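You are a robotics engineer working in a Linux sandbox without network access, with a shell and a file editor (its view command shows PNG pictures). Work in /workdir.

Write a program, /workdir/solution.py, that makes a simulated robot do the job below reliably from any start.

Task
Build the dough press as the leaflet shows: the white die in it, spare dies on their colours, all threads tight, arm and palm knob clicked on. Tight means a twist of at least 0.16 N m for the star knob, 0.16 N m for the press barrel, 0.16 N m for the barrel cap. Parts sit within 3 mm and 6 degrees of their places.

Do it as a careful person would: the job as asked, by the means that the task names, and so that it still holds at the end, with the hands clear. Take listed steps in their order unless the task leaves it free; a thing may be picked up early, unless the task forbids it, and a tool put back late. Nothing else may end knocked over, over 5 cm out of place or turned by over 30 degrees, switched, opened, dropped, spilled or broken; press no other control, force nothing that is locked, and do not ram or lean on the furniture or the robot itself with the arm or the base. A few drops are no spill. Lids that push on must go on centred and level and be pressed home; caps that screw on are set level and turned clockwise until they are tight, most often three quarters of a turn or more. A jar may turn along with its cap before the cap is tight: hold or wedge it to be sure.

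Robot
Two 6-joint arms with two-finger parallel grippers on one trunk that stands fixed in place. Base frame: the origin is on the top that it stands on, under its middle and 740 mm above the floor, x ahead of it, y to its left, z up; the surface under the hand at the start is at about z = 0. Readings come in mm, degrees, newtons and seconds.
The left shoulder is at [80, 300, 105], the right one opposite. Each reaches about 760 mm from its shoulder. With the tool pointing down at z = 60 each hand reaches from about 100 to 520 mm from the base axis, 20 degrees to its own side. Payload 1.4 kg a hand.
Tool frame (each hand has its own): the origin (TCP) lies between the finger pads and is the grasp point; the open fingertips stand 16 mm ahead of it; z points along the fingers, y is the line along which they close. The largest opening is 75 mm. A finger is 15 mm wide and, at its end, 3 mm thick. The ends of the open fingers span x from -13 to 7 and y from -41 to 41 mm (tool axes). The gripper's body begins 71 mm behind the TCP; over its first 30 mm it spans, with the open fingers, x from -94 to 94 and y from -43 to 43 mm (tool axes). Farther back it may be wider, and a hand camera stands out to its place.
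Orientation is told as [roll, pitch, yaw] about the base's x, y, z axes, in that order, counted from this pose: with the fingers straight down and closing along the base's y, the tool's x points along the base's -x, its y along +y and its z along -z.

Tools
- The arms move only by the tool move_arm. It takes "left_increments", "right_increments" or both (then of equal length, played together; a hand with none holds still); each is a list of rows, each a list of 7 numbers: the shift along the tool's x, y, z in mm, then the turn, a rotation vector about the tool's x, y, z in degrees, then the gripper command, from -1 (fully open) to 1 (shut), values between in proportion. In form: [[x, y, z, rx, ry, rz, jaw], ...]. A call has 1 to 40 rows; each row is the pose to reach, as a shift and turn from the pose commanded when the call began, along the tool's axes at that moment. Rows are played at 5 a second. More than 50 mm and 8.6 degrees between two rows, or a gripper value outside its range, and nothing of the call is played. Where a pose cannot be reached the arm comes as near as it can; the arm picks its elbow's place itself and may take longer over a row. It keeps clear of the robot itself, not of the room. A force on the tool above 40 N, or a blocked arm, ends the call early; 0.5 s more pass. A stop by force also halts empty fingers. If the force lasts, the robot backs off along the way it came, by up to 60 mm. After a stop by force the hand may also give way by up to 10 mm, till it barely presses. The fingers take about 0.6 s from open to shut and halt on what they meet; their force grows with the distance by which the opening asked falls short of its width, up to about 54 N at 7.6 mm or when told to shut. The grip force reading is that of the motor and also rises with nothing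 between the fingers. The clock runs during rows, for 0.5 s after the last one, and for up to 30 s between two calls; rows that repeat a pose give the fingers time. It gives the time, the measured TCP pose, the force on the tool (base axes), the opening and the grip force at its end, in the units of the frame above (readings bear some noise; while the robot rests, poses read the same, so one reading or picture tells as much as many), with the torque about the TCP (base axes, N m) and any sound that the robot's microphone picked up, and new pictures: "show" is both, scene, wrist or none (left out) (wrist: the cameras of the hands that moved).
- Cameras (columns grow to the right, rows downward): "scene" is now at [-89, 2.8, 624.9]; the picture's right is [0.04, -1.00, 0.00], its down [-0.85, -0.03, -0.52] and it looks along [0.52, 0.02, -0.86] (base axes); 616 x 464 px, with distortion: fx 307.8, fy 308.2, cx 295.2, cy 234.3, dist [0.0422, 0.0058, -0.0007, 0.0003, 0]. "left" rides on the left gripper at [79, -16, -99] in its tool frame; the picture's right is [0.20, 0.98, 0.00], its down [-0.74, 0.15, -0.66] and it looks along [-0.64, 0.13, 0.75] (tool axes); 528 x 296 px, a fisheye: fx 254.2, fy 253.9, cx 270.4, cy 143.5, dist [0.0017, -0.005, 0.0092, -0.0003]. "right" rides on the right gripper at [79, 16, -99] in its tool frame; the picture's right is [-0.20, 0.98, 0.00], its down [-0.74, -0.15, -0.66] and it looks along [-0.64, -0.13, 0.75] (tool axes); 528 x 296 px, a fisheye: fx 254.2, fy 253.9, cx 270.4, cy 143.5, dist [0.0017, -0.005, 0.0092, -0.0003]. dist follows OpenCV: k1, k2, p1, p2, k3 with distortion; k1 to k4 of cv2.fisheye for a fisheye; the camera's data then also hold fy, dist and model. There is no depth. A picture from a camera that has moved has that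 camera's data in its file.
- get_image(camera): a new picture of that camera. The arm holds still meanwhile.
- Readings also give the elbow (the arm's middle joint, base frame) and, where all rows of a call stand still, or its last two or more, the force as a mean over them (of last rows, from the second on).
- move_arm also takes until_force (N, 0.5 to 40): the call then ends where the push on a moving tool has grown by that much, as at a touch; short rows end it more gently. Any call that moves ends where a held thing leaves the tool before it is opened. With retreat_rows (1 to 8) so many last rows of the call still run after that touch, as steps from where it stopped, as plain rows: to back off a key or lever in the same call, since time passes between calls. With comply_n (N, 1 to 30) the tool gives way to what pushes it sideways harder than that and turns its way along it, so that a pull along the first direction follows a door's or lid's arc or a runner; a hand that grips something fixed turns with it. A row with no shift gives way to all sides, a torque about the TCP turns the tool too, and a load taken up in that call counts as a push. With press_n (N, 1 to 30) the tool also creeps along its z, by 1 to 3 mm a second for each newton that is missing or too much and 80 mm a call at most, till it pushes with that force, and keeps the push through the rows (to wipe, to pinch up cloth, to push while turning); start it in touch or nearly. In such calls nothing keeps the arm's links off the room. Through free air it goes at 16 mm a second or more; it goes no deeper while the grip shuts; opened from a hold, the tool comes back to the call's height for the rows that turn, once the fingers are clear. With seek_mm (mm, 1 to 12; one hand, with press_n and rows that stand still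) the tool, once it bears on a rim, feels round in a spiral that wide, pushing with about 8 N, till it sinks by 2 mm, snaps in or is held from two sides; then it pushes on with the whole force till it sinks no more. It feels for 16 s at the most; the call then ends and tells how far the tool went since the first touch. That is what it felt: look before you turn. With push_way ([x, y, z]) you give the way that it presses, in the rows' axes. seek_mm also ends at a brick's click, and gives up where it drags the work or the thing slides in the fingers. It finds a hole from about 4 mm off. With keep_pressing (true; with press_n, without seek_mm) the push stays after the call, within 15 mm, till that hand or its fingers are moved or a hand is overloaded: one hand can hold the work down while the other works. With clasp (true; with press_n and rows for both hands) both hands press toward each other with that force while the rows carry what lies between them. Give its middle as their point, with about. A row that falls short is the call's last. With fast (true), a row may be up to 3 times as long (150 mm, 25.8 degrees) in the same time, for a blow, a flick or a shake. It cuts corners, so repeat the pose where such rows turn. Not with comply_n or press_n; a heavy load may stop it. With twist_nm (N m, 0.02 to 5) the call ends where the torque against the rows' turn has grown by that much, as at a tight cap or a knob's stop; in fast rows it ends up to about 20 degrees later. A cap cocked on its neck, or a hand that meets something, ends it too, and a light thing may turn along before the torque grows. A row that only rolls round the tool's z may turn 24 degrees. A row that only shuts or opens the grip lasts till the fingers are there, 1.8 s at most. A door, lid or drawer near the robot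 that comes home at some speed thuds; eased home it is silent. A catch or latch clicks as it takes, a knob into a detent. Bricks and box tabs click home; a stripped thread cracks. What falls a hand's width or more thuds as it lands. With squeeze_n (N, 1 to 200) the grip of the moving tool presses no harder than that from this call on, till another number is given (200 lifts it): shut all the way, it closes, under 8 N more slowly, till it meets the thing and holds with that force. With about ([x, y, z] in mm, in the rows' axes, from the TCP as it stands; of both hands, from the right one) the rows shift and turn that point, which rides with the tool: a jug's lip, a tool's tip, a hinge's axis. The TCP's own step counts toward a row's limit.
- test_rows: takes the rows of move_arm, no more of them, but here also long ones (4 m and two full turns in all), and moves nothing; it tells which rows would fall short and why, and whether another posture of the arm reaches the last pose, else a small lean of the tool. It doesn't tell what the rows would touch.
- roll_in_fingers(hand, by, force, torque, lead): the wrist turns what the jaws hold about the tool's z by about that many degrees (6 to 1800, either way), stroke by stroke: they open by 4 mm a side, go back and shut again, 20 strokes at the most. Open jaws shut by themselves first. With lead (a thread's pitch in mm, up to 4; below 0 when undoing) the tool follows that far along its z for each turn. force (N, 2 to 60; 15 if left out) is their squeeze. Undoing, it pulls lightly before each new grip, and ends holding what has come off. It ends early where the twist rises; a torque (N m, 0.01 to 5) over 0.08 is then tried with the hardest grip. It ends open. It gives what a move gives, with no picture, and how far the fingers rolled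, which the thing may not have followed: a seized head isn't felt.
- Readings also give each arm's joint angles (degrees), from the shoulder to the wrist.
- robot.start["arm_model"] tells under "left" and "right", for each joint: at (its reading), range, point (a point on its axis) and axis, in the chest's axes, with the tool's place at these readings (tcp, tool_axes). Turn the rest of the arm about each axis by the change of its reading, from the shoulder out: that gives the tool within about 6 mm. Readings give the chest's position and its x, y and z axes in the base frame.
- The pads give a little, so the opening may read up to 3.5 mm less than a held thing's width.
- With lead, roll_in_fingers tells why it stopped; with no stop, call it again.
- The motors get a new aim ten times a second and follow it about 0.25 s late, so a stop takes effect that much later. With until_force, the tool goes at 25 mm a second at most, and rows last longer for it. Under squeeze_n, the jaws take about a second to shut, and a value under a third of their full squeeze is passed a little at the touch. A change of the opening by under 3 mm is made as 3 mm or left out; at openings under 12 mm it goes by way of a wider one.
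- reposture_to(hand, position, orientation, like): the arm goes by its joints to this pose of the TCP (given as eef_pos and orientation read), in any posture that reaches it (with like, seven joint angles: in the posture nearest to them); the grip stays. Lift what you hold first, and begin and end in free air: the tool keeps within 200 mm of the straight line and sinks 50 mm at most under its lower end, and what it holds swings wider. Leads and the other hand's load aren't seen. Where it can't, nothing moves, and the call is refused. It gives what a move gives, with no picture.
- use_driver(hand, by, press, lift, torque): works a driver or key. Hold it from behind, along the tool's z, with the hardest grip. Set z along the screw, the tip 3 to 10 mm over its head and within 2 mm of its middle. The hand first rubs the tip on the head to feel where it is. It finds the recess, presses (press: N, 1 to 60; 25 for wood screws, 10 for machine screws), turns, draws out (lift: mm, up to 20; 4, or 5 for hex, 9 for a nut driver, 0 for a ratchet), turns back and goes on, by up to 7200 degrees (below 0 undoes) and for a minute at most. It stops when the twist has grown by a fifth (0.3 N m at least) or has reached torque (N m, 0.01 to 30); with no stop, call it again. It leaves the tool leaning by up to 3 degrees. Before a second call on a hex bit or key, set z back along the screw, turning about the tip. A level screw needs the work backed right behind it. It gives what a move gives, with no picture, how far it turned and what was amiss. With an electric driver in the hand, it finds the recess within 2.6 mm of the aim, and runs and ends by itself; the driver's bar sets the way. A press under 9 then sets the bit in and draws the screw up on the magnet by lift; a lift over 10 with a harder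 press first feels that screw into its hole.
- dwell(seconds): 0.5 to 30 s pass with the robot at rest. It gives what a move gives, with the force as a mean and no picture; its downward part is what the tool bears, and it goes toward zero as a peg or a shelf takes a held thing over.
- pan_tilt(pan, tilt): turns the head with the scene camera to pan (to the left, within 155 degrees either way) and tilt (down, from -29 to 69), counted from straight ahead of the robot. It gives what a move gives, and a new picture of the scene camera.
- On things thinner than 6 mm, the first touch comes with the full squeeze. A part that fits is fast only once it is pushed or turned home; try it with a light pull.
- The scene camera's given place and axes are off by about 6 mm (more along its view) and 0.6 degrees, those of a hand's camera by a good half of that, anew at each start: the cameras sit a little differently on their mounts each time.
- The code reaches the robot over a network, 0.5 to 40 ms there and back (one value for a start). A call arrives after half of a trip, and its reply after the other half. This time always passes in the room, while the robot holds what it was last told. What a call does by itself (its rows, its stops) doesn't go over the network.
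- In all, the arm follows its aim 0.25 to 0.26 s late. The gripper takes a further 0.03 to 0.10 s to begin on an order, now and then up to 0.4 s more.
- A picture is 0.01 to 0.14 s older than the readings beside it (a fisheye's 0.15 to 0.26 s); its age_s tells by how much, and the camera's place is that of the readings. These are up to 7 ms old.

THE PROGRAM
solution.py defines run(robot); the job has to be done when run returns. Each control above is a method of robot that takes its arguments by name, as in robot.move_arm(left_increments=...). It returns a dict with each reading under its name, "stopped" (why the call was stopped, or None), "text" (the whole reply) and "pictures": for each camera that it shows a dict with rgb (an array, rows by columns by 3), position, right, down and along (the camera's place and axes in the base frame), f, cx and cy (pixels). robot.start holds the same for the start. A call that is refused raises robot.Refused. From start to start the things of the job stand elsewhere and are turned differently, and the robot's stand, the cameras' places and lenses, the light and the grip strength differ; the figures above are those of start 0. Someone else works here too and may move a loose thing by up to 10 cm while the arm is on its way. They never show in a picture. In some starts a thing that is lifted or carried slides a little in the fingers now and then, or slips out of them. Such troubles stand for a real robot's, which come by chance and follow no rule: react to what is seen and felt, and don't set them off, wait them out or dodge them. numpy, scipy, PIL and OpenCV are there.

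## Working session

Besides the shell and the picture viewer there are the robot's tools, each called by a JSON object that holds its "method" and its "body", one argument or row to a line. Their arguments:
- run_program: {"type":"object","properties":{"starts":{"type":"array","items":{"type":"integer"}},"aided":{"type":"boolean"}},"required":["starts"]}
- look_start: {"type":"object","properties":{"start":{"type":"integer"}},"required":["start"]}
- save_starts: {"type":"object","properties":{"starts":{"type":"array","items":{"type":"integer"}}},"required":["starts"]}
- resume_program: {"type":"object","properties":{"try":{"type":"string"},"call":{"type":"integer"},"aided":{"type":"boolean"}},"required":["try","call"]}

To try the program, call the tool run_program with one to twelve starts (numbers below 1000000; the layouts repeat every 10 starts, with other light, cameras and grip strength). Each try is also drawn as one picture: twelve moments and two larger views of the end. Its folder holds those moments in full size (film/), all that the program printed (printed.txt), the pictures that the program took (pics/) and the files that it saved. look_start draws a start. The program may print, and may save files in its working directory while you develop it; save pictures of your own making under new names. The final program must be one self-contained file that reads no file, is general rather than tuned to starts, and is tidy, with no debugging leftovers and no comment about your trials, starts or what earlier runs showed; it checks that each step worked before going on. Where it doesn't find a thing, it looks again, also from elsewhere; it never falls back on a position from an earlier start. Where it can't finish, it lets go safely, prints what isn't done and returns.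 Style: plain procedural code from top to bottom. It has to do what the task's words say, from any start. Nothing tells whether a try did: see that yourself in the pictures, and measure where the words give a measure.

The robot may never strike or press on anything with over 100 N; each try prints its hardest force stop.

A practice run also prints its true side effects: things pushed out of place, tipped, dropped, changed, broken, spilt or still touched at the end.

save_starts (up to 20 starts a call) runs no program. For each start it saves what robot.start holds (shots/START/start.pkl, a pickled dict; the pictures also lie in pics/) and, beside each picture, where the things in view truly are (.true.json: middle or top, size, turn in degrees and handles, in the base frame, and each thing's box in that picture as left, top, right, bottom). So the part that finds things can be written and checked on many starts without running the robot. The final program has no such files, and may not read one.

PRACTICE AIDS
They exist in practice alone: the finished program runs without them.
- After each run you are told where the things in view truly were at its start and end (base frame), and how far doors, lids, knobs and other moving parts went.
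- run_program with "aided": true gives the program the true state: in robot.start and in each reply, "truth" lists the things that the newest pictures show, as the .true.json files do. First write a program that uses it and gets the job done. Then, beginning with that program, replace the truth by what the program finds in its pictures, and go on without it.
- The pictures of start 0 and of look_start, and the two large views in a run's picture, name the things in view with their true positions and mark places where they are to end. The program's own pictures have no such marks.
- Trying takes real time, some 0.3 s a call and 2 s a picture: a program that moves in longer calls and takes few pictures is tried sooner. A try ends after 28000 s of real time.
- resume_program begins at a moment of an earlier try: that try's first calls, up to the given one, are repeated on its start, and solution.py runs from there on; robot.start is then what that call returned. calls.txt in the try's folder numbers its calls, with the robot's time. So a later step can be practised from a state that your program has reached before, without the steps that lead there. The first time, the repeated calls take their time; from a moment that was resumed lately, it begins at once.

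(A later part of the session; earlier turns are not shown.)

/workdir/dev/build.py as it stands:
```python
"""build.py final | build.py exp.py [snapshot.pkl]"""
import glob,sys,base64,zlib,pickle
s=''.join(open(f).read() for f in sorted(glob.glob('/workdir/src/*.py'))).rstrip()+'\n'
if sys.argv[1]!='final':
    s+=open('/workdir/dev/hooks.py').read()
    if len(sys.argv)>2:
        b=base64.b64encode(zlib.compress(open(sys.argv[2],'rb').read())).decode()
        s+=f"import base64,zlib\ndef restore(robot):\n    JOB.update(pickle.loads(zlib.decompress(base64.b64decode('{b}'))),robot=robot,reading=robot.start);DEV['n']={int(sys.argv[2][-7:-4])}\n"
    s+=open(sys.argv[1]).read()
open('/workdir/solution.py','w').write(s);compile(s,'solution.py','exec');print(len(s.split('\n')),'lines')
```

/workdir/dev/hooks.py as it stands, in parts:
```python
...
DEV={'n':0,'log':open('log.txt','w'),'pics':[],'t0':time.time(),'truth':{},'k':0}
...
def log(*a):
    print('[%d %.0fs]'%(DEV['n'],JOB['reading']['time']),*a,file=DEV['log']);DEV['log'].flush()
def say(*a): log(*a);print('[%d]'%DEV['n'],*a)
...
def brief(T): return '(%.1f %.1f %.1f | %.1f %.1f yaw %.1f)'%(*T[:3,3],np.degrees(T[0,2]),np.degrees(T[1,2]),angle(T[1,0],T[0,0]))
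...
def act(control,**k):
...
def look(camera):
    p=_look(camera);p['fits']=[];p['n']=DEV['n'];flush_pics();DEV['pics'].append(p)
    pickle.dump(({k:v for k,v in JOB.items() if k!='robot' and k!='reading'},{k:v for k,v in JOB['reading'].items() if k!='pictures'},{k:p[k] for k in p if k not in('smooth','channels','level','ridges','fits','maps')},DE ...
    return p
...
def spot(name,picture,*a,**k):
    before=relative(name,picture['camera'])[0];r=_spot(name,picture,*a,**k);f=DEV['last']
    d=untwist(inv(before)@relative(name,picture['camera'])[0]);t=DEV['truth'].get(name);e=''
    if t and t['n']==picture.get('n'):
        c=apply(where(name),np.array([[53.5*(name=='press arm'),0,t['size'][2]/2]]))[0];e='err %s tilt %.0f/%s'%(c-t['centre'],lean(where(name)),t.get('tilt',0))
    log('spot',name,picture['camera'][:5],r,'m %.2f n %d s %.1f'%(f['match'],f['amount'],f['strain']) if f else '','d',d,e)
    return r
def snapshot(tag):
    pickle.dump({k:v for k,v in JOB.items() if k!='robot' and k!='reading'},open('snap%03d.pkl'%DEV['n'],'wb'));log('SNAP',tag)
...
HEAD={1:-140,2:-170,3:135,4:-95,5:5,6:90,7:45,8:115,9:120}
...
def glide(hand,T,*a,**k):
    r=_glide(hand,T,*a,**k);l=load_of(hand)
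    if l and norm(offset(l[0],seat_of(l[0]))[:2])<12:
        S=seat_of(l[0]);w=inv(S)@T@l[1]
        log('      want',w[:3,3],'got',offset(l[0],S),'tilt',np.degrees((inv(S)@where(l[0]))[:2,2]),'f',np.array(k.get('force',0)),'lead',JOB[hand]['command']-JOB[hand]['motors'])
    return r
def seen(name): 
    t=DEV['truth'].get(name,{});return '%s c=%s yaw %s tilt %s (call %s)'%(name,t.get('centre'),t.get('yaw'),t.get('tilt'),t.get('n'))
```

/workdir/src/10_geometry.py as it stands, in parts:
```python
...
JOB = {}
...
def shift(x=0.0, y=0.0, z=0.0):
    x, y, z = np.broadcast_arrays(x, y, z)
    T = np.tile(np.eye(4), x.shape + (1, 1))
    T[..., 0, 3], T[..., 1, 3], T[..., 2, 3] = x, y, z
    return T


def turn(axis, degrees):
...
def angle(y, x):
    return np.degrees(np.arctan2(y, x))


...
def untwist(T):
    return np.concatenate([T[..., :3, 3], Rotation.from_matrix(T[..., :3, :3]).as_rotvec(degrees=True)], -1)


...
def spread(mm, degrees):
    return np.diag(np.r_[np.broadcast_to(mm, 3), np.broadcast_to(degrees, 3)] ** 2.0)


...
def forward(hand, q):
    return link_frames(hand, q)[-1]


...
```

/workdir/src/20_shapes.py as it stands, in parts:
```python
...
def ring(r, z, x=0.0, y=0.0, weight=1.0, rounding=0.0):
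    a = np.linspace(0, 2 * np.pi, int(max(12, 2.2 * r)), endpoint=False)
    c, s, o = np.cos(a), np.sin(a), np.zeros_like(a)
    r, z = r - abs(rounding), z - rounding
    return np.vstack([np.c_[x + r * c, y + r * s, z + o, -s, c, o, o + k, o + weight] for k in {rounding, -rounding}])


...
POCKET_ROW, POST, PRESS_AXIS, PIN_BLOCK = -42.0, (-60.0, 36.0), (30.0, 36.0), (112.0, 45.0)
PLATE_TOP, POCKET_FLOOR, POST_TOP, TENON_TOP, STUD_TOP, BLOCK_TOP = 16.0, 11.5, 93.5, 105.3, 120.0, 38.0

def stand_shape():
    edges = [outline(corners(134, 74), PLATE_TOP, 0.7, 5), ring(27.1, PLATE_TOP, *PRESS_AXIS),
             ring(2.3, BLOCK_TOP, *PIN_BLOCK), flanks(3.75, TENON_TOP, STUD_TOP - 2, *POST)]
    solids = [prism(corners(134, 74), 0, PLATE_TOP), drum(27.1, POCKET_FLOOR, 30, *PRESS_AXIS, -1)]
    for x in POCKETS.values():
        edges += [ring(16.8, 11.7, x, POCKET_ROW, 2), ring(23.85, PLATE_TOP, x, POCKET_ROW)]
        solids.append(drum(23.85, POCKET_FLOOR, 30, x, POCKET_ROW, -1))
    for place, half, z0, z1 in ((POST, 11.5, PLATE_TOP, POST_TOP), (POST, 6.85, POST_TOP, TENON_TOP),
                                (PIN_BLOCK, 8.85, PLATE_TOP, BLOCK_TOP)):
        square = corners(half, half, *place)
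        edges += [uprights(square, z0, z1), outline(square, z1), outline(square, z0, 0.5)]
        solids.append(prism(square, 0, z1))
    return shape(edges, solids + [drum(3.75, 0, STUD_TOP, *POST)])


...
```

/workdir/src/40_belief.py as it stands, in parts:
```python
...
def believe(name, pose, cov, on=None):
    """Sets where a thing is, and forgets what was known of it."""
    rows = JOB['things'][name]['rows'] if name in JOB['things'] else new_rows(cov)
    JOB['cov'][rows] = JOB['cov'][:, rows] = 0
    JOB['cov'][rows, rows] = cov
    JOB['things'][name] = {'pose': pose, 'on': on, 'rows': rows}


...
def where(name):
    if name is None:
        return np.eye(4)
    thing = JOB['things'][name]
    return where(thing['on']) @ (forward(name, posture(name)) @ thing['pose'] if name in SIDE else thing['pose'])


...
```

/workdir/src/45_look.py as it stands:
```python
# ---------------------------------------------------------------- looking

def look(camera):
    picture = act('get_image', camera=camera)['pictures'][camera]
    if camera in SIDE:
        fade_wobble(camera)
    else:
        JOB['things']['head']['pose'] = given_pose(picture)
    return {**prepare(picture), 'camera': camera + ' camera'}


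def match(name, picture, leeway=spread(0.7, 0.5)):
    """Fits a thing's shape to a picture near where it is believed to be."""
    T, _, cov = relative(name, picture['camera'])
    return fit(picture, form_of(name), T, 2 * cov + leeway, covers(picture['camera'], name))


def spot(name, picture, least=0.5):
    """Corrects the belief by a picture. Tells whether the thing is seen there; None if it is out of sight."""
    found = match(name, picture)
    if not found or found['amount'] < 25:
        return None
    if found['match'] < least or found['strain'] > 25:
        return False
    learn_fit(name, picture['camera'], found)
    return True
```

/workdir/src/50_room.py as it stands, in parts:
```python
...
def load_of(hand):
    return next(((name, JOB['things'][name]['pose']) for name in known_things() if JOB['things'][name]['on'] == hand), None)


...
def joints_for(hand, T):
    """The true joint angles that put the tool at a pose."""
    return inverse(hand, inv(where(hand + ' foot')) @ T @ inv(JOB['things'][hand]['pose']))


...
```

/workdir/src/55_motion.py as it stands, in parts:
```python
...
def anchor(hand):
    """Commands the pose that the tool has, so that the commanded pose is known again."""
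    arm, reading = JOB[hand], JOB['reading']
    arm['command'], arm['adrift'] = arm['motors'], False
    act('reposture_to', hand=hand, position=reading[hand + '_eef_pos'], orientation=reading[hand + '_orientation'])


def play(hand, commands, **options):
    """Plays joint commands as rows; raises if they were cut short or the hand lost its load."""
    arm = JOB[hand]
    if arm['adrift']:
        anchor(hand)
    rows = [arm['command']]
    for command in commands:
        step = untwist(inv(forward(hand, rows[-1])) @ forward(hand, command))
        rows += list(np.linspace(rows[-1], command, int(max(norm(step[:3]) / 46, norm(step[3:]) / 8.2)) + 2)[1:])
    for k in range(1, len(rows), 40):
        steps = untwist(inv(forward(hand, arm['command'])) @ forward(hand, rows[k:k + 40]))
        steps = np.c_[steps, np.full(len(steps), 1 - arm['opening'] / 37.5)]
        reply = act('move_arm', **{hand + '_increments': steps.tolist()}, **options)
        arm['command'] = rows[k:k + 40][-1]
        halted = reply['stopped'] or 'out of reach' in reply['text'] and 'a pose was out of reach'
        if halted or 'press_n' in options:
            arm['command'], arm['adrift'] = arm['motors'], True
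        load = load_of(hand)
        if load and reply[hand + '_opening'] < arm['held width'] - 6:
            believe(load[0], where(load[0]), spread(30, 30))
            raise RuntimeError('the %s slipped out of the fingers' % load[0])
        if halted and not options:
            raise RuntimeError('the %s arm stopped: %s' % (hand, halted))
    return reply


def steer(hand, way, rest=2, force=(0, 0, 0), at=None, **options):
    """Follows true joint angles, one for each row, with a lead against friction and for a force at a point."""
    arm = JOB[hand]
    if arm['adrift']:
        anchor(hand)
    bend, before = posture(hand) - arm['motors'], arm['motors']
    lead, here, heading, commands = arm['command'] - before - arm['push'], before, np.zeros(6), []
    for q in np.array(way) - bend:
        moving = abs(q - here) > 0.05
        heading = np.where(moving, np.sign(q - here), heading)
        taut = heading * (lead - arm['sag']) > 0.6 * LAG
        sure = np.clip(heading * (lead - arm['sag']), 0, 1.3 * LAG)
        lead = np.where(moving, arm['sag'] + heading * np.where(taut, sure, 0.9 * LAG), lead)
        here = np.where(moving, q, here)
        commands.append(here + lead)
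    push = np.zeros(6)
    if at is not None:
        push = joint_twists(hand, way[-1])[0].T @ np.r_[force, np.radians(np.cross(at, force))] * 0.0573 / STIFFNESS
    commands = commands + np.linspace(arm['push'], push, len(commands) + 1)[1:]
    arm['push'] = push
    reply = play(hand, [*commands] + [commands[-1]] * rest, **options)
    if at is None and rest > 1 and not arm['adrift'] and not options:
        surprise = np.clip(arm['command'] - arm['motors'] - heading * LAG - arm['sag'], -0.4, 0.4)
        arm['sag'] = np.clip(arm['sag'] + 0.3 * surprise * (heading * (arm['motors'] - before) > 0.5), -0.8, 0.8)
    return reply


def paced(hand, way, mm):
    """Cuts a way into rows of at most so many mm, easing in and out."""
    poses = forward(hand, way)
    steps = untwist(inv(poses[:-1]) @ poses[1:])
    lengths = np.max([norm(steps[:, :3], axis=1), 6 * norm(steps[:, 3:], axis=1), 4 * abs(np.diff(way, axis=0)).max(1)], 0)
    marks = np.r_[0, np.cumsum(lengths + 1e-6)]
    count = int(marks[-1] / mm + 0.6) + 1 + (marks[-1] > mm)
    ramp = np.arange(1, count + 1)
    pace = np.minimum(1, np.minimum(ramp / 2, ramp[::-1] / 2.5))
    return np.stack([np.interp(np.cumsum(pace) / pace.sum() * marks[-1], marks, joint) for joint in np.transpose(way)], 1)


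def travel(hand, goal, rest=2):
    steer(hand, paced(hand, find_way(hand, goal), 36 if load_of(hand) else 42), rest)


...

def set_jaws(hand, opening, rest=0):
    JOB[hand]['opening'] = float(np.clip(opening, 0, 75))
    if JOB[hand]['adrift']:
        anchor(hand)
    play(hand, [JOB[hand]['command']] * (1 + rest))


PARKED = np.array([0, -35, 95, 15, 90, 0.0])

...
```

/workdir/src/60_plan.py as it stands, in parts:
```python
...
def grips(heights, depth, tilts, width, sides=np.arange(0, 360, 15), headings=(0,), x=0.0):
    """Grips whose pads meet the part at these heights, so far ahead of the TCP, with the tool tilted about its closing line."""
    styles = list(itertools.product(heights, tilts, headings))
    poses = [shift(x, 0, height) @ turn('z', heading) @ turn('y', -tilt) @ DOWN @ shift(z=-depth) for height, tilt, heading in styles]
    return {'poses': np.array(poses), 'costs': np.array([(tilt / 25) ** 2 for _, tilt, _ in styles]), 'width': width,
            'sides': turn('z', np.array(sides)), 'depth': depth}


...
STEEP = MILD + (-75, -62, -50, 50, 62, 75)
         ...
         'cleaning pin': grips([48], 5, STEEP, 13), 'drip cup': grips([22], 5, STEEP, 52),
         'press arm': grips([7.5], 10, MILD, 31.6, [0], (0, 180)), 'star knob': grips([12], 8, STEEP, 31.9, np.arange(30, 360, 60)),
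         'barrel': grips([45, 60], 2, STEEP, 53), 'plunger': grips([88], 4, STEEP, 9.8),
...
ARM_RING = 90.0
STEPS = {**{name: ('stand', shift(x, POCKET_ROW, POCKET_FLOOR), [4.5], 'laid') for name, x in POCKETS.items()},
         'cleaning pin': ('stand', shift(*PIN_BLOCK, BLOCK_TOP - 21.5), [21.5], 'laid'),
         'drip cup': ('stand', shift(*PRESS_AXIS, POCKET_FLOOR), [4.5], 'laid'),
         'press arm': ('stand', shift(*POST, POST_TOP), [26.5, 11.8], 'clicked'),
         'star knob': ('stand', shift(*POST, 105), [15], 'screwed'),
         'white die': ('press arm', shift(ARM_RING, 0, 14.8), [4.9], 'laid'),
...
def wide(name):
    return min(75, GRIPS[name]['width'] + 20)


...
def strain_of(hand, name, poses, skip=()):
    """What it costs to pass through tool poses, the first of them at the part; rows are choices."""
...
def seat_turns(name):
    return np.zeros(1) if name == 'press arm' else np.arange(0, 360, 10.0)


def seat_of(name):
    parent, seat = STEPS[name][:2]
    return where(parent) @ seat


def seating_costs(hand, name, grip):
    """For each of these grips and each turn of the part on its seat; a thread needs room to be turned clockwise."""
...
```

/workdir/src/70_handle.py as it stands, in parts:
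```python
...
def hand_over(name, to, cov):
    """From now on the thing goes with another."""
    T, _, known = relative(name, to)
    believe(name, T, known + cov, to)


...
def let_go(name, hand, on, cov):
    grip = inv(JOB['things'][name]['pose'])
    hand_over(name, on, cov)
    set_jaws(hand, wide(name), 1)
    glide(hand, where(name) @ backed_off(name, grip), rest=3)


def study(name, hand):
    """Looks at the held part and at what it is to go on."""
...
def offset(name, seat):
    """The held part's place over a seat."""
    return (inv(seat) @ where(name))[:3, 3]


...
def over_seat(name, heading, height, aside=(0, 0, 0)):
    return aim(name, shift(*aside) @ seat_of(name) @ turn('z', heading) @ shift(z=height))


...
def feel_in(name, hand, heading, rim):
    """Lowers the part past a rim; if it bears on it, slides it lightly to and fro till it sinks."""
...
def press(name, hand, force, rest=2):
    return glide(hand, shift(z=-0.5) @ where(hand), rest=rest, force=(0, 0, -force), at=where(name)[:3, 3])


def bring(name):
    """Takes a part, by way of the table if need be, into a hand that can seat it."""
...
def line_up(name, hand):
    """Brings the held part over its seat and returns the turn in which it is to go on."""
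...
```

View /workdir/pics/a.png

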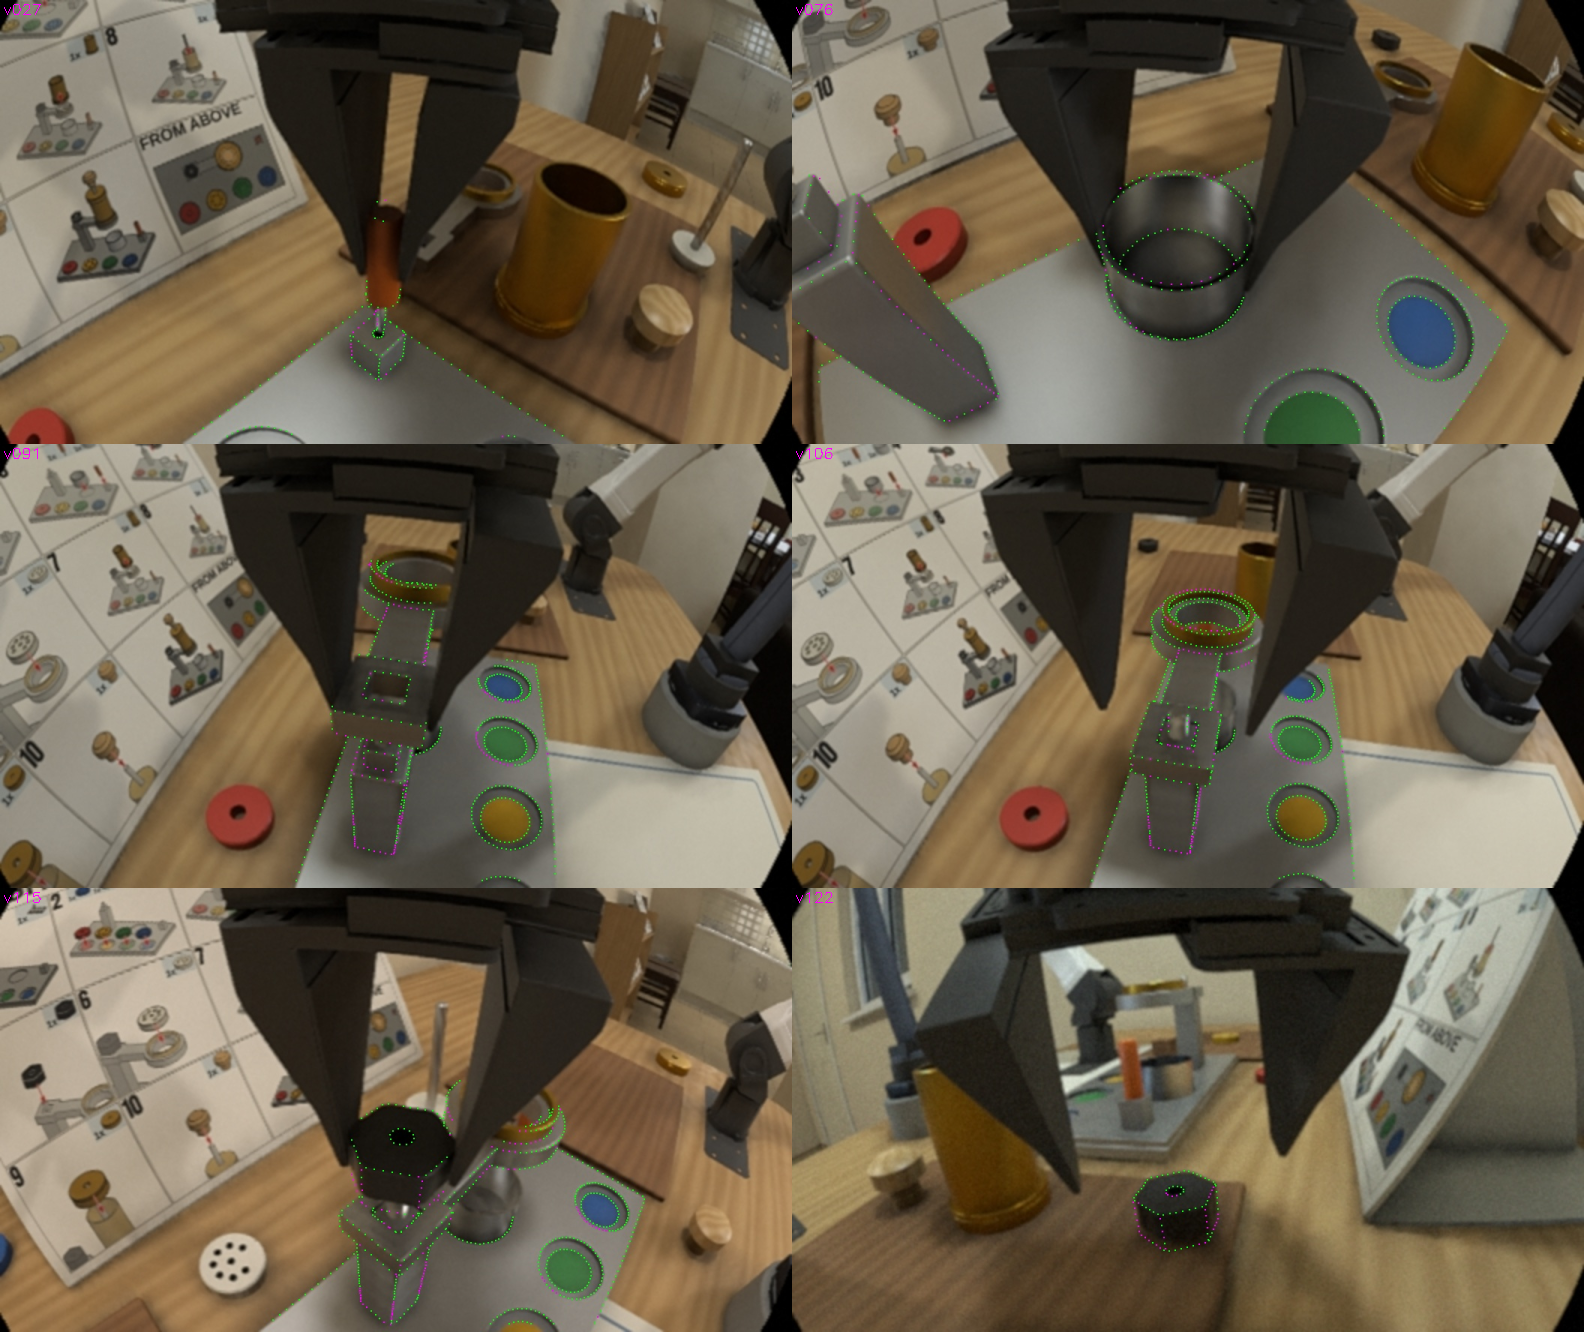

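```bash
cd /workdir
python3 - <<'E'
p='src/60_plan.py';s=open(p).read()
s=s.replace("grips([12], 8, STEEP, 31.9, np.arange(30, 360, 60))","grips([12], 8, STEEP, 36)")
s=s.replace("[4.5], 'laid'","[4], 'laid'").replace("shift(*PIN_BLOCK, BLOCK_TOP - 21.5), [21.5]","shift(*PIN_BLOCK, 17.5), [20.5]")
s=s.replace("shift(*POST, POST_TOP), [26.5, 11.8]","shift(*POST, 95), [25, 10.3]").replace("shift(*POST, 105), [15]","shift(*POST, 106.5), [13.5]")
open(p,'w').write(s)
p='src/20_shapes.py';s=open(p).read()
s=s.replace("16.0, 11.5, 93.5","16.0, 12.0, 93.5").replace("ring(16.8, 11.7,","ring(16.8, 12.1,")
open(p,'w').write(s)
p='src/45_look.py';s=open(p).read()
s=s.replace("found['amount'] < 25","found['amount'] < 15")
open(p,'w').write(s)
E
cat >> src/70_handle.py <<'E'
def swing(name, hand, degrees, step, **options):
    """Turns the tool about the seat's axis."""
    seat = seat_of(name)
    headings = np.linspace(0, degrees, int(abs(degrees) / step) + 2)[1:]
    return steer(hand, joints_for(hand, seat @ turn('z', headings) @ inv(seat) @ where(hand)), **options)


def stroke_range(name, hand, grip, heading):
    """How far the part can be turned clockwise from a heading in one stroke."""
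    headings = heading - np.arange(0, 150, 10.0)
    costs = strain_of(hand, name, (seat_of(name) @ turn('z', headings) @ shift(z=4) @ grip)[:, None])
    return 10.0 * (np.cumprod(costs < 15).sum() - 1)


def screw_on(name, hand, heading):
    parent, grip = STEPS[name][0], inv(JOB['things'][name]['pose'])
    stroke = stroke_range(name, hand, grip, heading)
    for _ in range(20):
        reply = swing(name, hand, -stroke, 3, force=(0, 0, -2), at=where(name)[:3, 3], twist_nm=0.25)
        if reply['stopped']:
            return
        glide(hand, where(hand), rest=0)
        height = offset(name, seat_of(name))[2]
        hand_over(name, parent, spread(0.2, 0.2))
        set_jaws(hand, wide(name))
        headings = heading - np.linspace(stroke, 0, int(stroke / 7) + 2)
        steer(hand, joints_for(hand, seat_of(name) @ turn('z', headings) @ shift(z=height) @ grip))
        set_jaws(hand, 0, 1)
        hand_over(name, hand, spread(0.2, 0.2))
    raise RuntimeError('the %s does not get tight' % name)


E
cat >> dev/hooks.py <<'E'
_swing=swing
def swing(name,h,deg,*a,**k):
    A=seat_of(name);T=where(h);r=_swing(name,h,deg,*a,**k)
    got=untwist(inv(A)@where(h)@inv(T)@A)[5]
    log('      swing %.0f got %.1f'%(deg,got),offset(name,A),'tq',r[h+'_wrist_torque'],'lead',JOB[h]['command']-JOB[h]['motors'],r['stopped']);return r
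E
cat > dev/x3.py <<'E'
@guarded
def run(robot):
    restore(robot)
    for name in list(STEPS)[7:]:
      try:
        if name=='star knob': h='left';az=seat_turns(name)[seating_costs(h,name,inv(JOB['things'][name]['pose'])[None])[0].argmin()];travel(h,joints_for(h,over_seat(name,az,22)))
        else:
            snapshot(name)
            if name=='barrel':
                t=DEV['truth'].get(name) or {'centre':[398,-435,29]}
                believe(name,shift(*t['centre'])@turn('z',HEAD[1])@turn('y',93)@shift(z=-42.5),spread(4,(8,8,1)))
            h=bring(name);az=line_up(name,h);snapshot(name+' lined up')
        for rim in STEPS[name][2][-1-(name=='barrel cap'):]:
            n0=DEV['n'];ok=feel_in(name,h,az,rim);say(name,h,'in',ok,DEV['n']-n0,offset(name,seat_of(name)))
        o=where(name)[:3,3]-seat_of(name)[:3,3];o[2]=0
        if name in('white die','plunger'): glide(h,over_seat(name,az,-1.5,o),5)
        else:
            for F in (2,4): press(name,h,F)
        say('down',offset(name,seat_of(name)));study(name,h);log(seen(name))
        if name=='palm knob':
            for F in (5,10,15,20,25,30):
                r=press(name,h,F);say(F,offset(name,seat_of(name)),r[h+'_wrist_force'],'heard' in r['text'])
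                if 'heard' in r['text']: break
        if STEPS[name][3]=='screwed':
            screw_on(name,h,az);snapshot('tight')
            for d in (-1.5,-3,-4.5,-6): r=swing(name,h,d,1.5);say('more',d,r[h+'_wrist_torque'])
        glide(h,where(h))
        study(name,h);say('seen',offset(name,seat_of(name)))
        let_go(name,h,STEPS[name][0],spread(1,1));JOB['done'].append(name)
        p=look(h);spot('stand',p);spot(name,p);say(name,'left at',brief(inv(seat_of(name))@where(name)),seen(name))
      except RuntimeError as e:
        say(name,e);break
    snapshot('end')
E
python3 dev/build.py dev/x3.py runs/010_start11/snap115.pkl
```

```text
1301 lines
```

{"method": "resume_program", "body": {
  "try": "010_start11",
  "call": 115,
  "aided": true
}}

```text
start 11: the program ran to its end; ended at 530 s after 100 calls; force stops 0; side effects: none; picture: runs/011_start11/film.png
truly, at the start (base frame, mm): dough press stand middle [233.0, 76.0, 60.0], turned -90.0 degrees; green press die middle [274.0, 502.0, 14.0], turned 163.0 degrees; white press die middle [361.0, 187.0, 6.0], turned -29.0 degrees; red press die middle [349.0, 378.0, 14.0], turned 107.0 degrees; blue press die middle [508.0, 375.0, 7.0], turned -45.0 degrees; yellow press die middle [260.0, 379.0, 14.0], turned -180.0 degrees; steel drip cup middle [417.0, 588.0, 17.0], turned 47.0 degrees; cleaning pin middle [183.0, 297.0, 39.0], turned -180.0 degrees; press plunger middle [368.0, -33.0, 58.0], turned -30.0 degrees; press arm middle [283.0, -128.0, 18.0], turned -13.0 degrees; star knob middle [1.0, -123.0, 10.0], turned 173.0 degrees; press barrel middle [398.0, -435.0, 29.0], turned -47.0 degrees; palm knob middle [92.0, -57.0, 17.0], turned -101.0 degrees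; die board middle [260.0, 379.0, 15.0], turned -90.0 degrees; press parts board middle [260.0, -206.0, 4.0], turned -90.0 degrees; dough press leaflet middle [529.0, 97.0, 133.0], turned -89.0 degrees
truly, at the end (base frame, mm): dough press stand middle [233.0, 76.0, 60.0], turned -90.0 degrees; green press die middle [274.0, 502.0, 14.0], turned 163.0 degrees; white press die middle [361.0, 187.0, 6.0], turned -29.0 degrees; red press die middle [349.0, 378.0, 14.0], turned 107.0 degrees; blue press die middle [508.0, 375.0, 7.0], turned -45.0 degrees; yellow press die middle [260.0, 379.0, 14.0], turned 180.0 degrees; steel drip cup middle [269.0, 45.0, 29.0], turned -41.0 degrees; cleaning pin middle [278.0, -36.0, 48.0], turned 89.0 degrees; press plunger middle [368.0, -33.0, 58.0], turned -30.0 degrees; press arm middle [269.0, 83.0, 105.0], turned -90.0 degrees; star knob middle [270.0, 136.0, 117.0], turned -1.0 degrees; press barrel middle [398.0, -435.0, 29.0], turned -47.0 degrees; barrel cap middle [159.0, -403.0, 8.0], turned -2.0 degrees; palm knob middle [92.0, -57.0, 17.0], turned -101.0 degrees; dough press leaflet middle [529.0, 97.0, 133.0], turned -89.0 degrees; die board middle [260.0, 379.0, 15.0], turned -90.0 degrees
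[118] star knob left in True 2 [ 0.4 -0.8  8.8]
[120] down [ 0.5 -0.7  8.6]
[209] more -1.5 [0.3, 0.22, 0.1]
[210] more -3 [0.32, 0.19, 0.13]
[211] more -4.5 [0.03, -0.09, 0.13]
[212] more -6 [0.12, -0.04, 0.12]
[214] seen [-0.5  0.   1.2]
[215] star knob a pose is beyond the left arm
[215] real 1148 s, sim 530 s, cpu 3 s
```

```bash
cd /workdir/runs/011_start11; grep "swing" log.txt | cut -c1-260; awk -F'[][ ]' '$2>=196 && $2<=208' log.txt | cut -c1-260
```

```text
[122 218s]       swing -110 got -109.3 [-0.1  0.3  8.1] tq [0.27, 0.34, 0.11] lead [-0.3  1.1 -0.4  0.5  0.6 -1.2] None
[127 236s]       swing -110 got -109.2 [-0.  -0.9  7.9] tq [0.26, 0.48, 0.15] lead [-0.5 -0.1  1.1  0.5  0.5 -1.4] None
[132 255s]       swing -110 got -109.4 [-0.9  0.   7.4] tq [0.15, 0.23, 0.1] lead [-0.5 -0.3  1.   0.5  0.6 -1.1] None
[137 273s]       swing -110 got -109.0 [-0.1  0.4  7.1] tq [0.1, 0.34, 0.09] lead [-0.5 -0.2  0.8  0.7  0.5 -1.4] None
[142 290s]       swing -110 got -109.3 [ 0.5 -0.6  6.5] tq [0.3, 0.47, 0.14] lead [-0.6  0.7 -0.6  0.4  0.5 -1.4] None
[147 307s]       swing -110 got -109.5 [-1.  -0.4  6. ] tq [-0.02, 0.02, 0.14] lead [-0.4  1.2 -0.7  0.8  0.6 -0.8] None
[152 325s]       swing -110 got -109.1 [-0.3  0.6  5.7] tq [-0.48, -0.26, 0.1] lead [-0.6  0.8 -0.7  0.6  0.3 -1.5] None
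[157 342s]       swing -110 got -109.1 [ 0.1 -0.3  5.2] tq [-0.22, 0.06, 0.11] lead [-0.4 -0.4 -0.3  0.6  0.5 -1.3] None
[162 359s]       swing -110 got -109.1 [-0.9 -0.6  4.5] tq [-0.23, 0.03, 0.11] lead [-0.5  0.9 -0.4  0.8  0.6 -1.3] None
[167 377s]       swing -110 got -109.2 [-0.8  0.6  4.4] tq [0.06, 0.26, 0.1] lead [-0.4 -0.4 -0.4  0.6  0.6 -1.1] None
[172 395s]       swing -110 got -109.2 [ 0.7 -0.6  3.8] tq [-0.48, -0.32, 0.09] lead [-0.5  0.9 -0.7  0.5  0.4 -1.3] None
[177 415s]       swing -110 got -109.1 [-0.7 -0.8  3.3] tq [-0.36, -0.12, 0.07] lead [-0.5  0.8 -0.7  0.8  0.5 -1.3] None
[182 432s]       swing -110 got -109.0 [-1.   0.4  2.7] tq [-0.26, -0.09, 0.1] lead [-0.5  1.  -0.6  0.9  0.5 -1.4] None
[187 449s]       swing -110 got -109.4 [0.6 0.1 2.5] tq [-0.17, -0.16, 0.14] lead [-0.5  1.  -0.4  0.8  0.6 -1.1] None
[192 469s]       swing -110 got -109.3 [-0.3 -1.5  2.1] tq [-0.22, -0.06, 0.13] lead [-0.5 -0.5 -0.6  0.9  0.5 -1.3] None
[197 485s]       swing -110 got -108.9 [-1.   0.   1.3] tq [-0.16, 0.08, 0.1] lead [-0.5  0.9 -0.6  0.8  0.7 -1.6] None
[202 503s]       swing -110 got -109.3 [0.8 0.7 1. ] tq [-0.1, 0.05, 0.1] lead [-0.4  1.  -0.5  0.9  0.6 -1.1] None
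[207 520s]       swing -110 got -98.3 [ 0.4 -0.1  0.3] tq [0.6, 0.37, -0.07] lead [0. 0. 0. 0. 0. 0.] stopped in row 35 (left hand): the torque grew by the amount asked; the commanded pose is now the measured one
[209 522s]       swing -2 got -1.6 [ 0.7 -0.6  0.3] tq [0.3, 0.22, 0.1] lead [-0.4  0.7 -0.8  0.9  0.  -0.7] None
[210 524s]       swing -3 got -3.0 [ 0.5 -1.3  0.5] tq [0.32, 0.19, 0.13] lead [-0.5  0.6 -0.8  0.8  0.4 -0.7] None
[211 525s]       swing -4 got -4.7 [ 0.3 -1.4  0.5] tq [0.03, -0.09, 0.13] lead [-0.4  0.7 -0.8  0.8  0.5 -0.4] None
[212 527s]       swing -6 got -5.7 [ 0.1 -1.3  0.5] tq [0.12, -0.04, 0.12] lead [-0.3  0.6 -0.7  0.7  0.7 -0.6] None
[196 476s]    move l 2  [268.  138.4 128.4] e [ 38.  -1. 104.  68.  91.   2.] F [-5.8, 4.1, 0.0] [-0.26, 0.08, -0.08] op 34.4 
[197 485s]    move l 39 {'twist_nm': 0.25} [272.4 136.6 127.6] e [  40.   -1.  104.   81.   82. -105.] F [-3.3, 3.3, -0.1] [-0.16, 0.08, 0.1] op 34.4 
[197 485s]       swing -110 got -108.9 [-1.   0.   1.3] tq [-0.16, 0.08, 0.1] lead [-0.5  0.9 -0.6  0.8  0.7 -1.6] None
[198 486s]    move l 1  [273.4 137.2 127.8] e [  40.   -1.  104.   81.   82. -106.] F [-3.0, 1.2, -0.3] [-0.25, -0.04, 0.07] op 34.4 
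[198 486s]       want [-1.   0.   1.3] got [-1.6  0.5  1.4] tilt [ 0.1 -0.1] f 0 lead [-0.3  0.5 -0.9  0.8  0.8 -1.1]
[199 487s]    move l 1  [273.5 137.4 127.7] e [  40.   -1.  104.   81.   82. -106.] F [-1.5, 2.0, -1.2] [-0.07, -0.01, 0.04] op 56.2 
[200 491s]    move l 19  [271.1 139.5 127.4] e [ 38.  -1. 104.  67.  91.   2.] F [-4.4, 3.1, -2.2] [-0.03, 0.04, -0.03] op 56.2 
[201 493s]    move l 2  [269.1 137.4 127.4] e [ 38.  -1. 104.  67.  91.   2.] F [-4.2, 1.9, 0.1] [-0.03, -0.04, -0.1] op 34.4 
[202 503s]    move l 39 {'twist_nm': 0.25} [271.4 136.2 127. ] e [  40.   -1.  104.   81.   82. -106.] F [-3.5, 1.5, -0.2] [-0.1, 0.05, 0.1] op 34.4 
[202 503s]       swing -110 got -109.3 [0.8 0.7 1. ] tq [-0.1, 0.05, 0.1] lead [-0.4  1.  -0.5  0.9  0.6 -1.1] None
[203 504s]    move l 1  [271.6 136.4 127.1] e [  40.   -1.  104.   81.   82. -106.] F [-4.0, 2.0, -0.6] [-0.05, -0.05, 0.09] op 34.4 
[203 504s]       want [0.8 0.7 1. ] got [0.7 0.4 1.1] tilt [-0.1  0.1] f 0 lead [-0.4  0.6 -0.8  0.8  0.7 -1.1]
[204 505s]    move l 1  [270.6 137.5 127.2] e [  40.   -1.  104.   81.   82. -106.] F [-3.1, 1.4, -2.7] [-0.04, -0.01, 0.09] op 56.6 
[205 510s]    move l 20  [268.2 137.7 126.8] e [ 38.  -1. 104.  67.  91.   2.] F [-3.4, 2.8, -3.2] [-0.01, 0.1, -0.09] op 56.6 
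[206 511s]    move l 2  [267.8 137.6 126.9] e [ 38.  -1. 104.  67.  92.   3.] F [-4.5, 2.5, 1.2] [0.01, -0.07, -0.12] op 34.8 
[207 520s]    move l 39 {'twist_nm': 0.25} [272.2 136.7 126.2] e [ 40.  -2. 105.  78.  81. -94.] F [0.9, -1.4, 1.4] [0.6, 0.37, -0.07] op 34.8 stopped in row 35 (left hand): the torque grew by the amount asked; the commanded pose is now the measured one
[207 520s]       swing -110 got -98.3 [ 0.4 -0.1  0.3] tq [0.6, 0.37, -0.07] lead [0. 0. 0. 0. 0. 0.] stopped in row 35 (left hand): the torque grew by the amount asked; the commanded pose is now the measured one
[207 520s] SNAP tight
[208 521s]    repo l 0  [273.2 137.5 126.2] e [ 40.  -2. 105.  78.  81. -94.] F [0.3, -0.2, 0.5] [0.34, 0.33, 0.05] op 34.8 
```

```bash
cd /workdir
python3 - <<'E'
p='src/55_motion.py';s=open(p).read()
a=s.index("def play(");b=s.index("def steer(")
s=s[:a]+'''def play(hand, commands, **options):
    """Plays joint commands as rows; raises if they were cut short or the hand lost its load."""
    arm = JOB[hand]
    for k in range(0, len(commands), 40):
        poses = forward(hand, [arm['command'], *commands[k:k + 40]])
        steps = untwist(inv(poses[:-1]) @ poses[1:])
        fast = bool(norm(steps[:, :3], axis=1).max() > 48 or norm(steps[:, 3:], axis=1).max() > 8)
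        rows = np.c_[untwist(inv(poses[0]) @ poses[1:]), np.full(len(steps), 1 - arm['opening'] / 37.5)]
        reply = act('move_arm', **{hand + '_increments': rows.tolist()}, fast=fast, **options)
        arm['command'] = commands[k:k + 40][-1]
        halted = reply['stopped'] or 'out of reach' in reply['text'] and 'a pose was out of reach'
        if halted:
            arm['command'], arm['push'], arm['adrift'] = arm['motors'], np.zeros(6), True
        load = load_of(hand)
        if load and reply[hand + '_opening'] < arm['held width'] - 5:
            believe(load[0], where(load[0]), spread(30, 30))
            raise RuntimeError('the %s slipped out of the fingers' % load[0])
        if halted:
            raise RuntimeError('the %s arm stopped: %s' % (hand, halted))
    return reply


'''+s[b:]
s=s.replace("at=None, **options):","at=None):").replace("reply = play(hand, [*commands] + [commands[-1]] * rest, **options)","reply = play(hand, [*commands] + [commands[-1]] * rest)")
s=s.replace("if at is None and rest > 1 and not arm['adrift'] and not options:","if at is None and rest > 1:")
s=s.replace("6 * norm(steps[:, 3:], axis=1), 4 * abs(np.diff(way, axis=0)).max(1)","3.5 * norm(steps[:, 3:], axis=1), 4 * abs(np.diff(way, axis=0)[:, :5]).max(1)")
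s=s.replace("36 if load_of(hand) else 42","46 if load_of(hand) else 56")
a=s.index("def set_jaws(");b=s.index("PARKED =")
s=s[:a]+'''def set_jaws(hand, opening, squeeze=200):
    if JOB[hand]['adrift']:
        anchor(hand)
    JOB[hand]['opening'] = float(opening)
    return play(hand, [JOB[hand]['command']], squeeze_n=squeeze)[hand + '_opening']


'''+s[b:]
open(p,'w').write(s)
p='src/70_handle.py';s=open(p).read()
s=s.replace("""    set_jaws(hand, 0, 1)
    width = JOB['reading'][hand + '_opening']
""","""    width = set_jaws(hand, 0)
""").replace("set_jaws(hand, wide(name), 1)","set_jaws(hand, wide(name))")
a=s.index("def swing(")
s=s[:a]+'''def swing(name, hand, grip, start, end, height, **options):
    """Turns the tool about the seat's axis, from one heading to another."""
    poses = seat_of(name) @ turn('z', np.linspace(start, end, 30)) @ shift(z=height) @ grip
    return steer(hand, paced(hand, joints_for(hand, poses), 56), **options)


def stroke_ends(name, hand, grip, heading):
    """The headings between which the hand can turn the part."""
    ends = []
    for way in (1, -1):
        headings = heading + way * np.arange(0, 220, 5.0)
        costs = strain_of(hand, name, (seat_of(name) @ turn('z', headings) @ shift(z=[[0], [8]]) @ grip)[..., None, :, :]).max(0)
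        ends.append(headings[max(0, np.cumprod(costs < 15).sum() - 1)])
    return ends


def screw_on(name, hand, heading):
    parent, grip = STEPS[name][0], inv(JOB['things'][name]['pose'])
    first, last = stroke_ends(name, hand, grip, heading)
    start, squeeze = heading, 10
    for _ in range(30):
        set_jaws(hand, 0, squeeze)
        hand_over(name, hand, spread(0.2, 0.2))
        reply = swing(name, hand, grip, start, last, offset(name, seat_of(name))[2], rest=1, force=(0, 0, -1), at=where(name)[:3, 3])
        if reply[hand + '_wrist_torque'][2] > 0.22:
            return
        hand_over(name, parent, spread(0.2, 0.2))
        set_jaws(hand, wide(name))
        swing(name, hand, grip, last, first, offset(name, seat_of(name))[2], rest=0)
        start = first
    raise RuntimeError('the %s does not get tight' % name)


'''
open(p,'w').write(s)
p='dev/hooks.py';s=open(p).read()
a=s.index("_swing=swing")
s=s[:a]+'''_swing=swing
def swing(name,h,grip,a,b,*c,**k):
    A=seat_of(name);r=_swing(name,h,grip,a,b,*c,**k)
    w=inv(A@turn('z',b))@where(h)@inv(grip)
    if b<a: log('      swing %.0f short %.1f'%(b-a,angle(w[1,0],w[0,0])),w[:3,3],offset(name,A),'tq',r[h+'_wrist_torque'],'grip',r[h+'_grip_force'],'lead',JOB[h]['command']-JOB[h]['motors'])
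    return r
'''
open(p,'w').write(s)
p='dev/x3.py';s=open(p).read()
s=s.replace("""        if name=='star knob': h='left';az=seat_turns(name)[seating_costs(h,name,inv(JOB['things'][name]['pose'])[None])[0].argmin()];travel(h,joints_for(h,over_seat(name,az,22)))
""","""        if name=='star knob': h='left';az=seat_turns(name)[seating_costs(h,name,inv(JOB['things'][name]['pose'])[None])[0].argmin()];travel(h,joints_for(h,over_seat(name,az,22)))
""")
s=s.replace("""            screw_on(name,h,az);snapshot('tight')
            for d in (-1.5,-3,-4.5,-6): r=swing(name,h,d,1.5);say('more',d,r[h+'_wrist_torque'])
""","""            grip=inv(JOB['things'][name]['pose']);screw_on(name,h,az);snapshot('tight');say('tight',JOB['reading'][h+'_wrist_torque'])
            z=offset(name,seat_of(name))[2];hand_over(name,STEPS[name][0],spread(.1,.1));set_jaws(h,wide(name));a,b=stroke_ends(name,h,grip,az);swing(name,h,grip,b,az,z);set_jaws(h,0);hand_over(name,h,spread(.1,.1))
            for d in range(2,30,2):
                r=swing(name,h,grip,az-d+2,az-d,z,rest=1);say('more',d,r[h+'_wrist_torque'][2])
                if r[h+'_wrist_torque'][2]>0.75: break
""")
open(p,'w').write(s)
E
python3 dev/build.py dev/x3.py runs/010_start11/snap115.pkl
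```

```text
1301 lines
```

{"method": "resume_program", "body": {
  "try": "010_start11",
  "call": 115,
  "aided": true
}}

```text
start 11: the program ran to its end; ended at 338 s after 65 calls; force stops 0; side effects: none; picture: runs/012_start11/film.png
truly, at the start (base frame, mm): dough press stand middle [233.0, 76.0, 60.0], turned -90.0 degrees; green press die middle [274.0, 502.0, 14.0], turned 163.0 degrees; white press die middle [361.0, 187.0, 6.0], turned -29.0 degrees; red press die middle [349.0, 378.0, 14.0], turned 107.0 degrees; blue press die middle [508.0, 375.0, 7.0], turned -45.0 degrees; yellow press die middle [260.0, 379.0, 14.0], turned -180.0 degrees; steel drip cup middle [417.0, 588.0, 17.0], turned 47.0 degrees; cleaning pin middle [183.0, 297.0, 39.0], turned -180.0 degrees; press plunger middle [368.0, -33.0, 58.0], turned -30.0 degrees; press arm middle [283.0, -128.0, 18.0], turned -13.0 degrees; star knob middle [1.0, -123.0, 10.0], turned 173.0 degrees; press barrel middle [398.0, -435.0, 29.0], turned -47.0 degrees; palm knob middle [92.0, -57.0, 17.0], turned -101.0 degrees; die board middle [260.0, 379.0, 15.0], turned -90.0 degrees; press parts board middle [260.0, -206.0, 4.0], turned -90.0 degrees; dough press leaflet middle [529.0, 97.0, 133.0], turned -89.0 degrees
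truly, at the end (base frame, mm): dough press stand middle [233.0, 77.0, 60.0], turned -90.0 degrees; green press die middle [274.0, 502.0, 14.0], turned 163.0 degrees; white press die middle [361.0, 187.0, 6.0], turned -29.0 degrees; red press die middle [349.0, 378.0, 14.0], turned 107.0 degrees; blue press die middle [508.0, 375.0, 7.0], turned -45.0 degrees; yellow press die middle [260.0, 379.0, 14.0], turned 180.0 degrees; steel drip cup middle [270.0, 45.0, 29.0], turned -41.0 degrees; cleaning pin middle [278.0, -36.0, 48.0], turned 89.0 degrees; press plunger middle [368.0, -33.0, 58.0], turned -30.0 degrees; press arm middle [269.0, 83.0, 105.0], turned -90.0 degrees; star knob middle [270.0, 136.0, 117.0], turned 170.0 degrees; press barrel middle [398.0, -435.0, 29.0], turned -47.0 degrees; barrel cap middle [159.0, -403.0, 8.0], turned -2.0 degrees; palm knob middle [92.0, -57.0, 17.0], turned -101.0 degrees; dough press leaflet middle [529.0, 97.0, 133.0], turned -89.0 degrees; die board middle [260.0, 379.0, 15.0], turned -90.0 degrees
[120] star knob left in True 4 [-0.3 -0.4  8.8]
[122] down [-0.2 -0.3  8.7]
[165] tight [-0.04, -0.06, 0.37]
[169] more 2 0.35
[170] more 4 0.69
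[171] more 6 0.62
[172] more 8 0.52
[173] more 10 0.41
[174] more 12 0.27
[175] more 14 0.46
[176] more 16 0.68
[177] more 18 0.78
[179] seen [ 1.   3.6 -0.4]
[180] star knob the left arm stopped: a pose was out of reach
[180] real 292 s, sim 338 s, cpu 2 s
```

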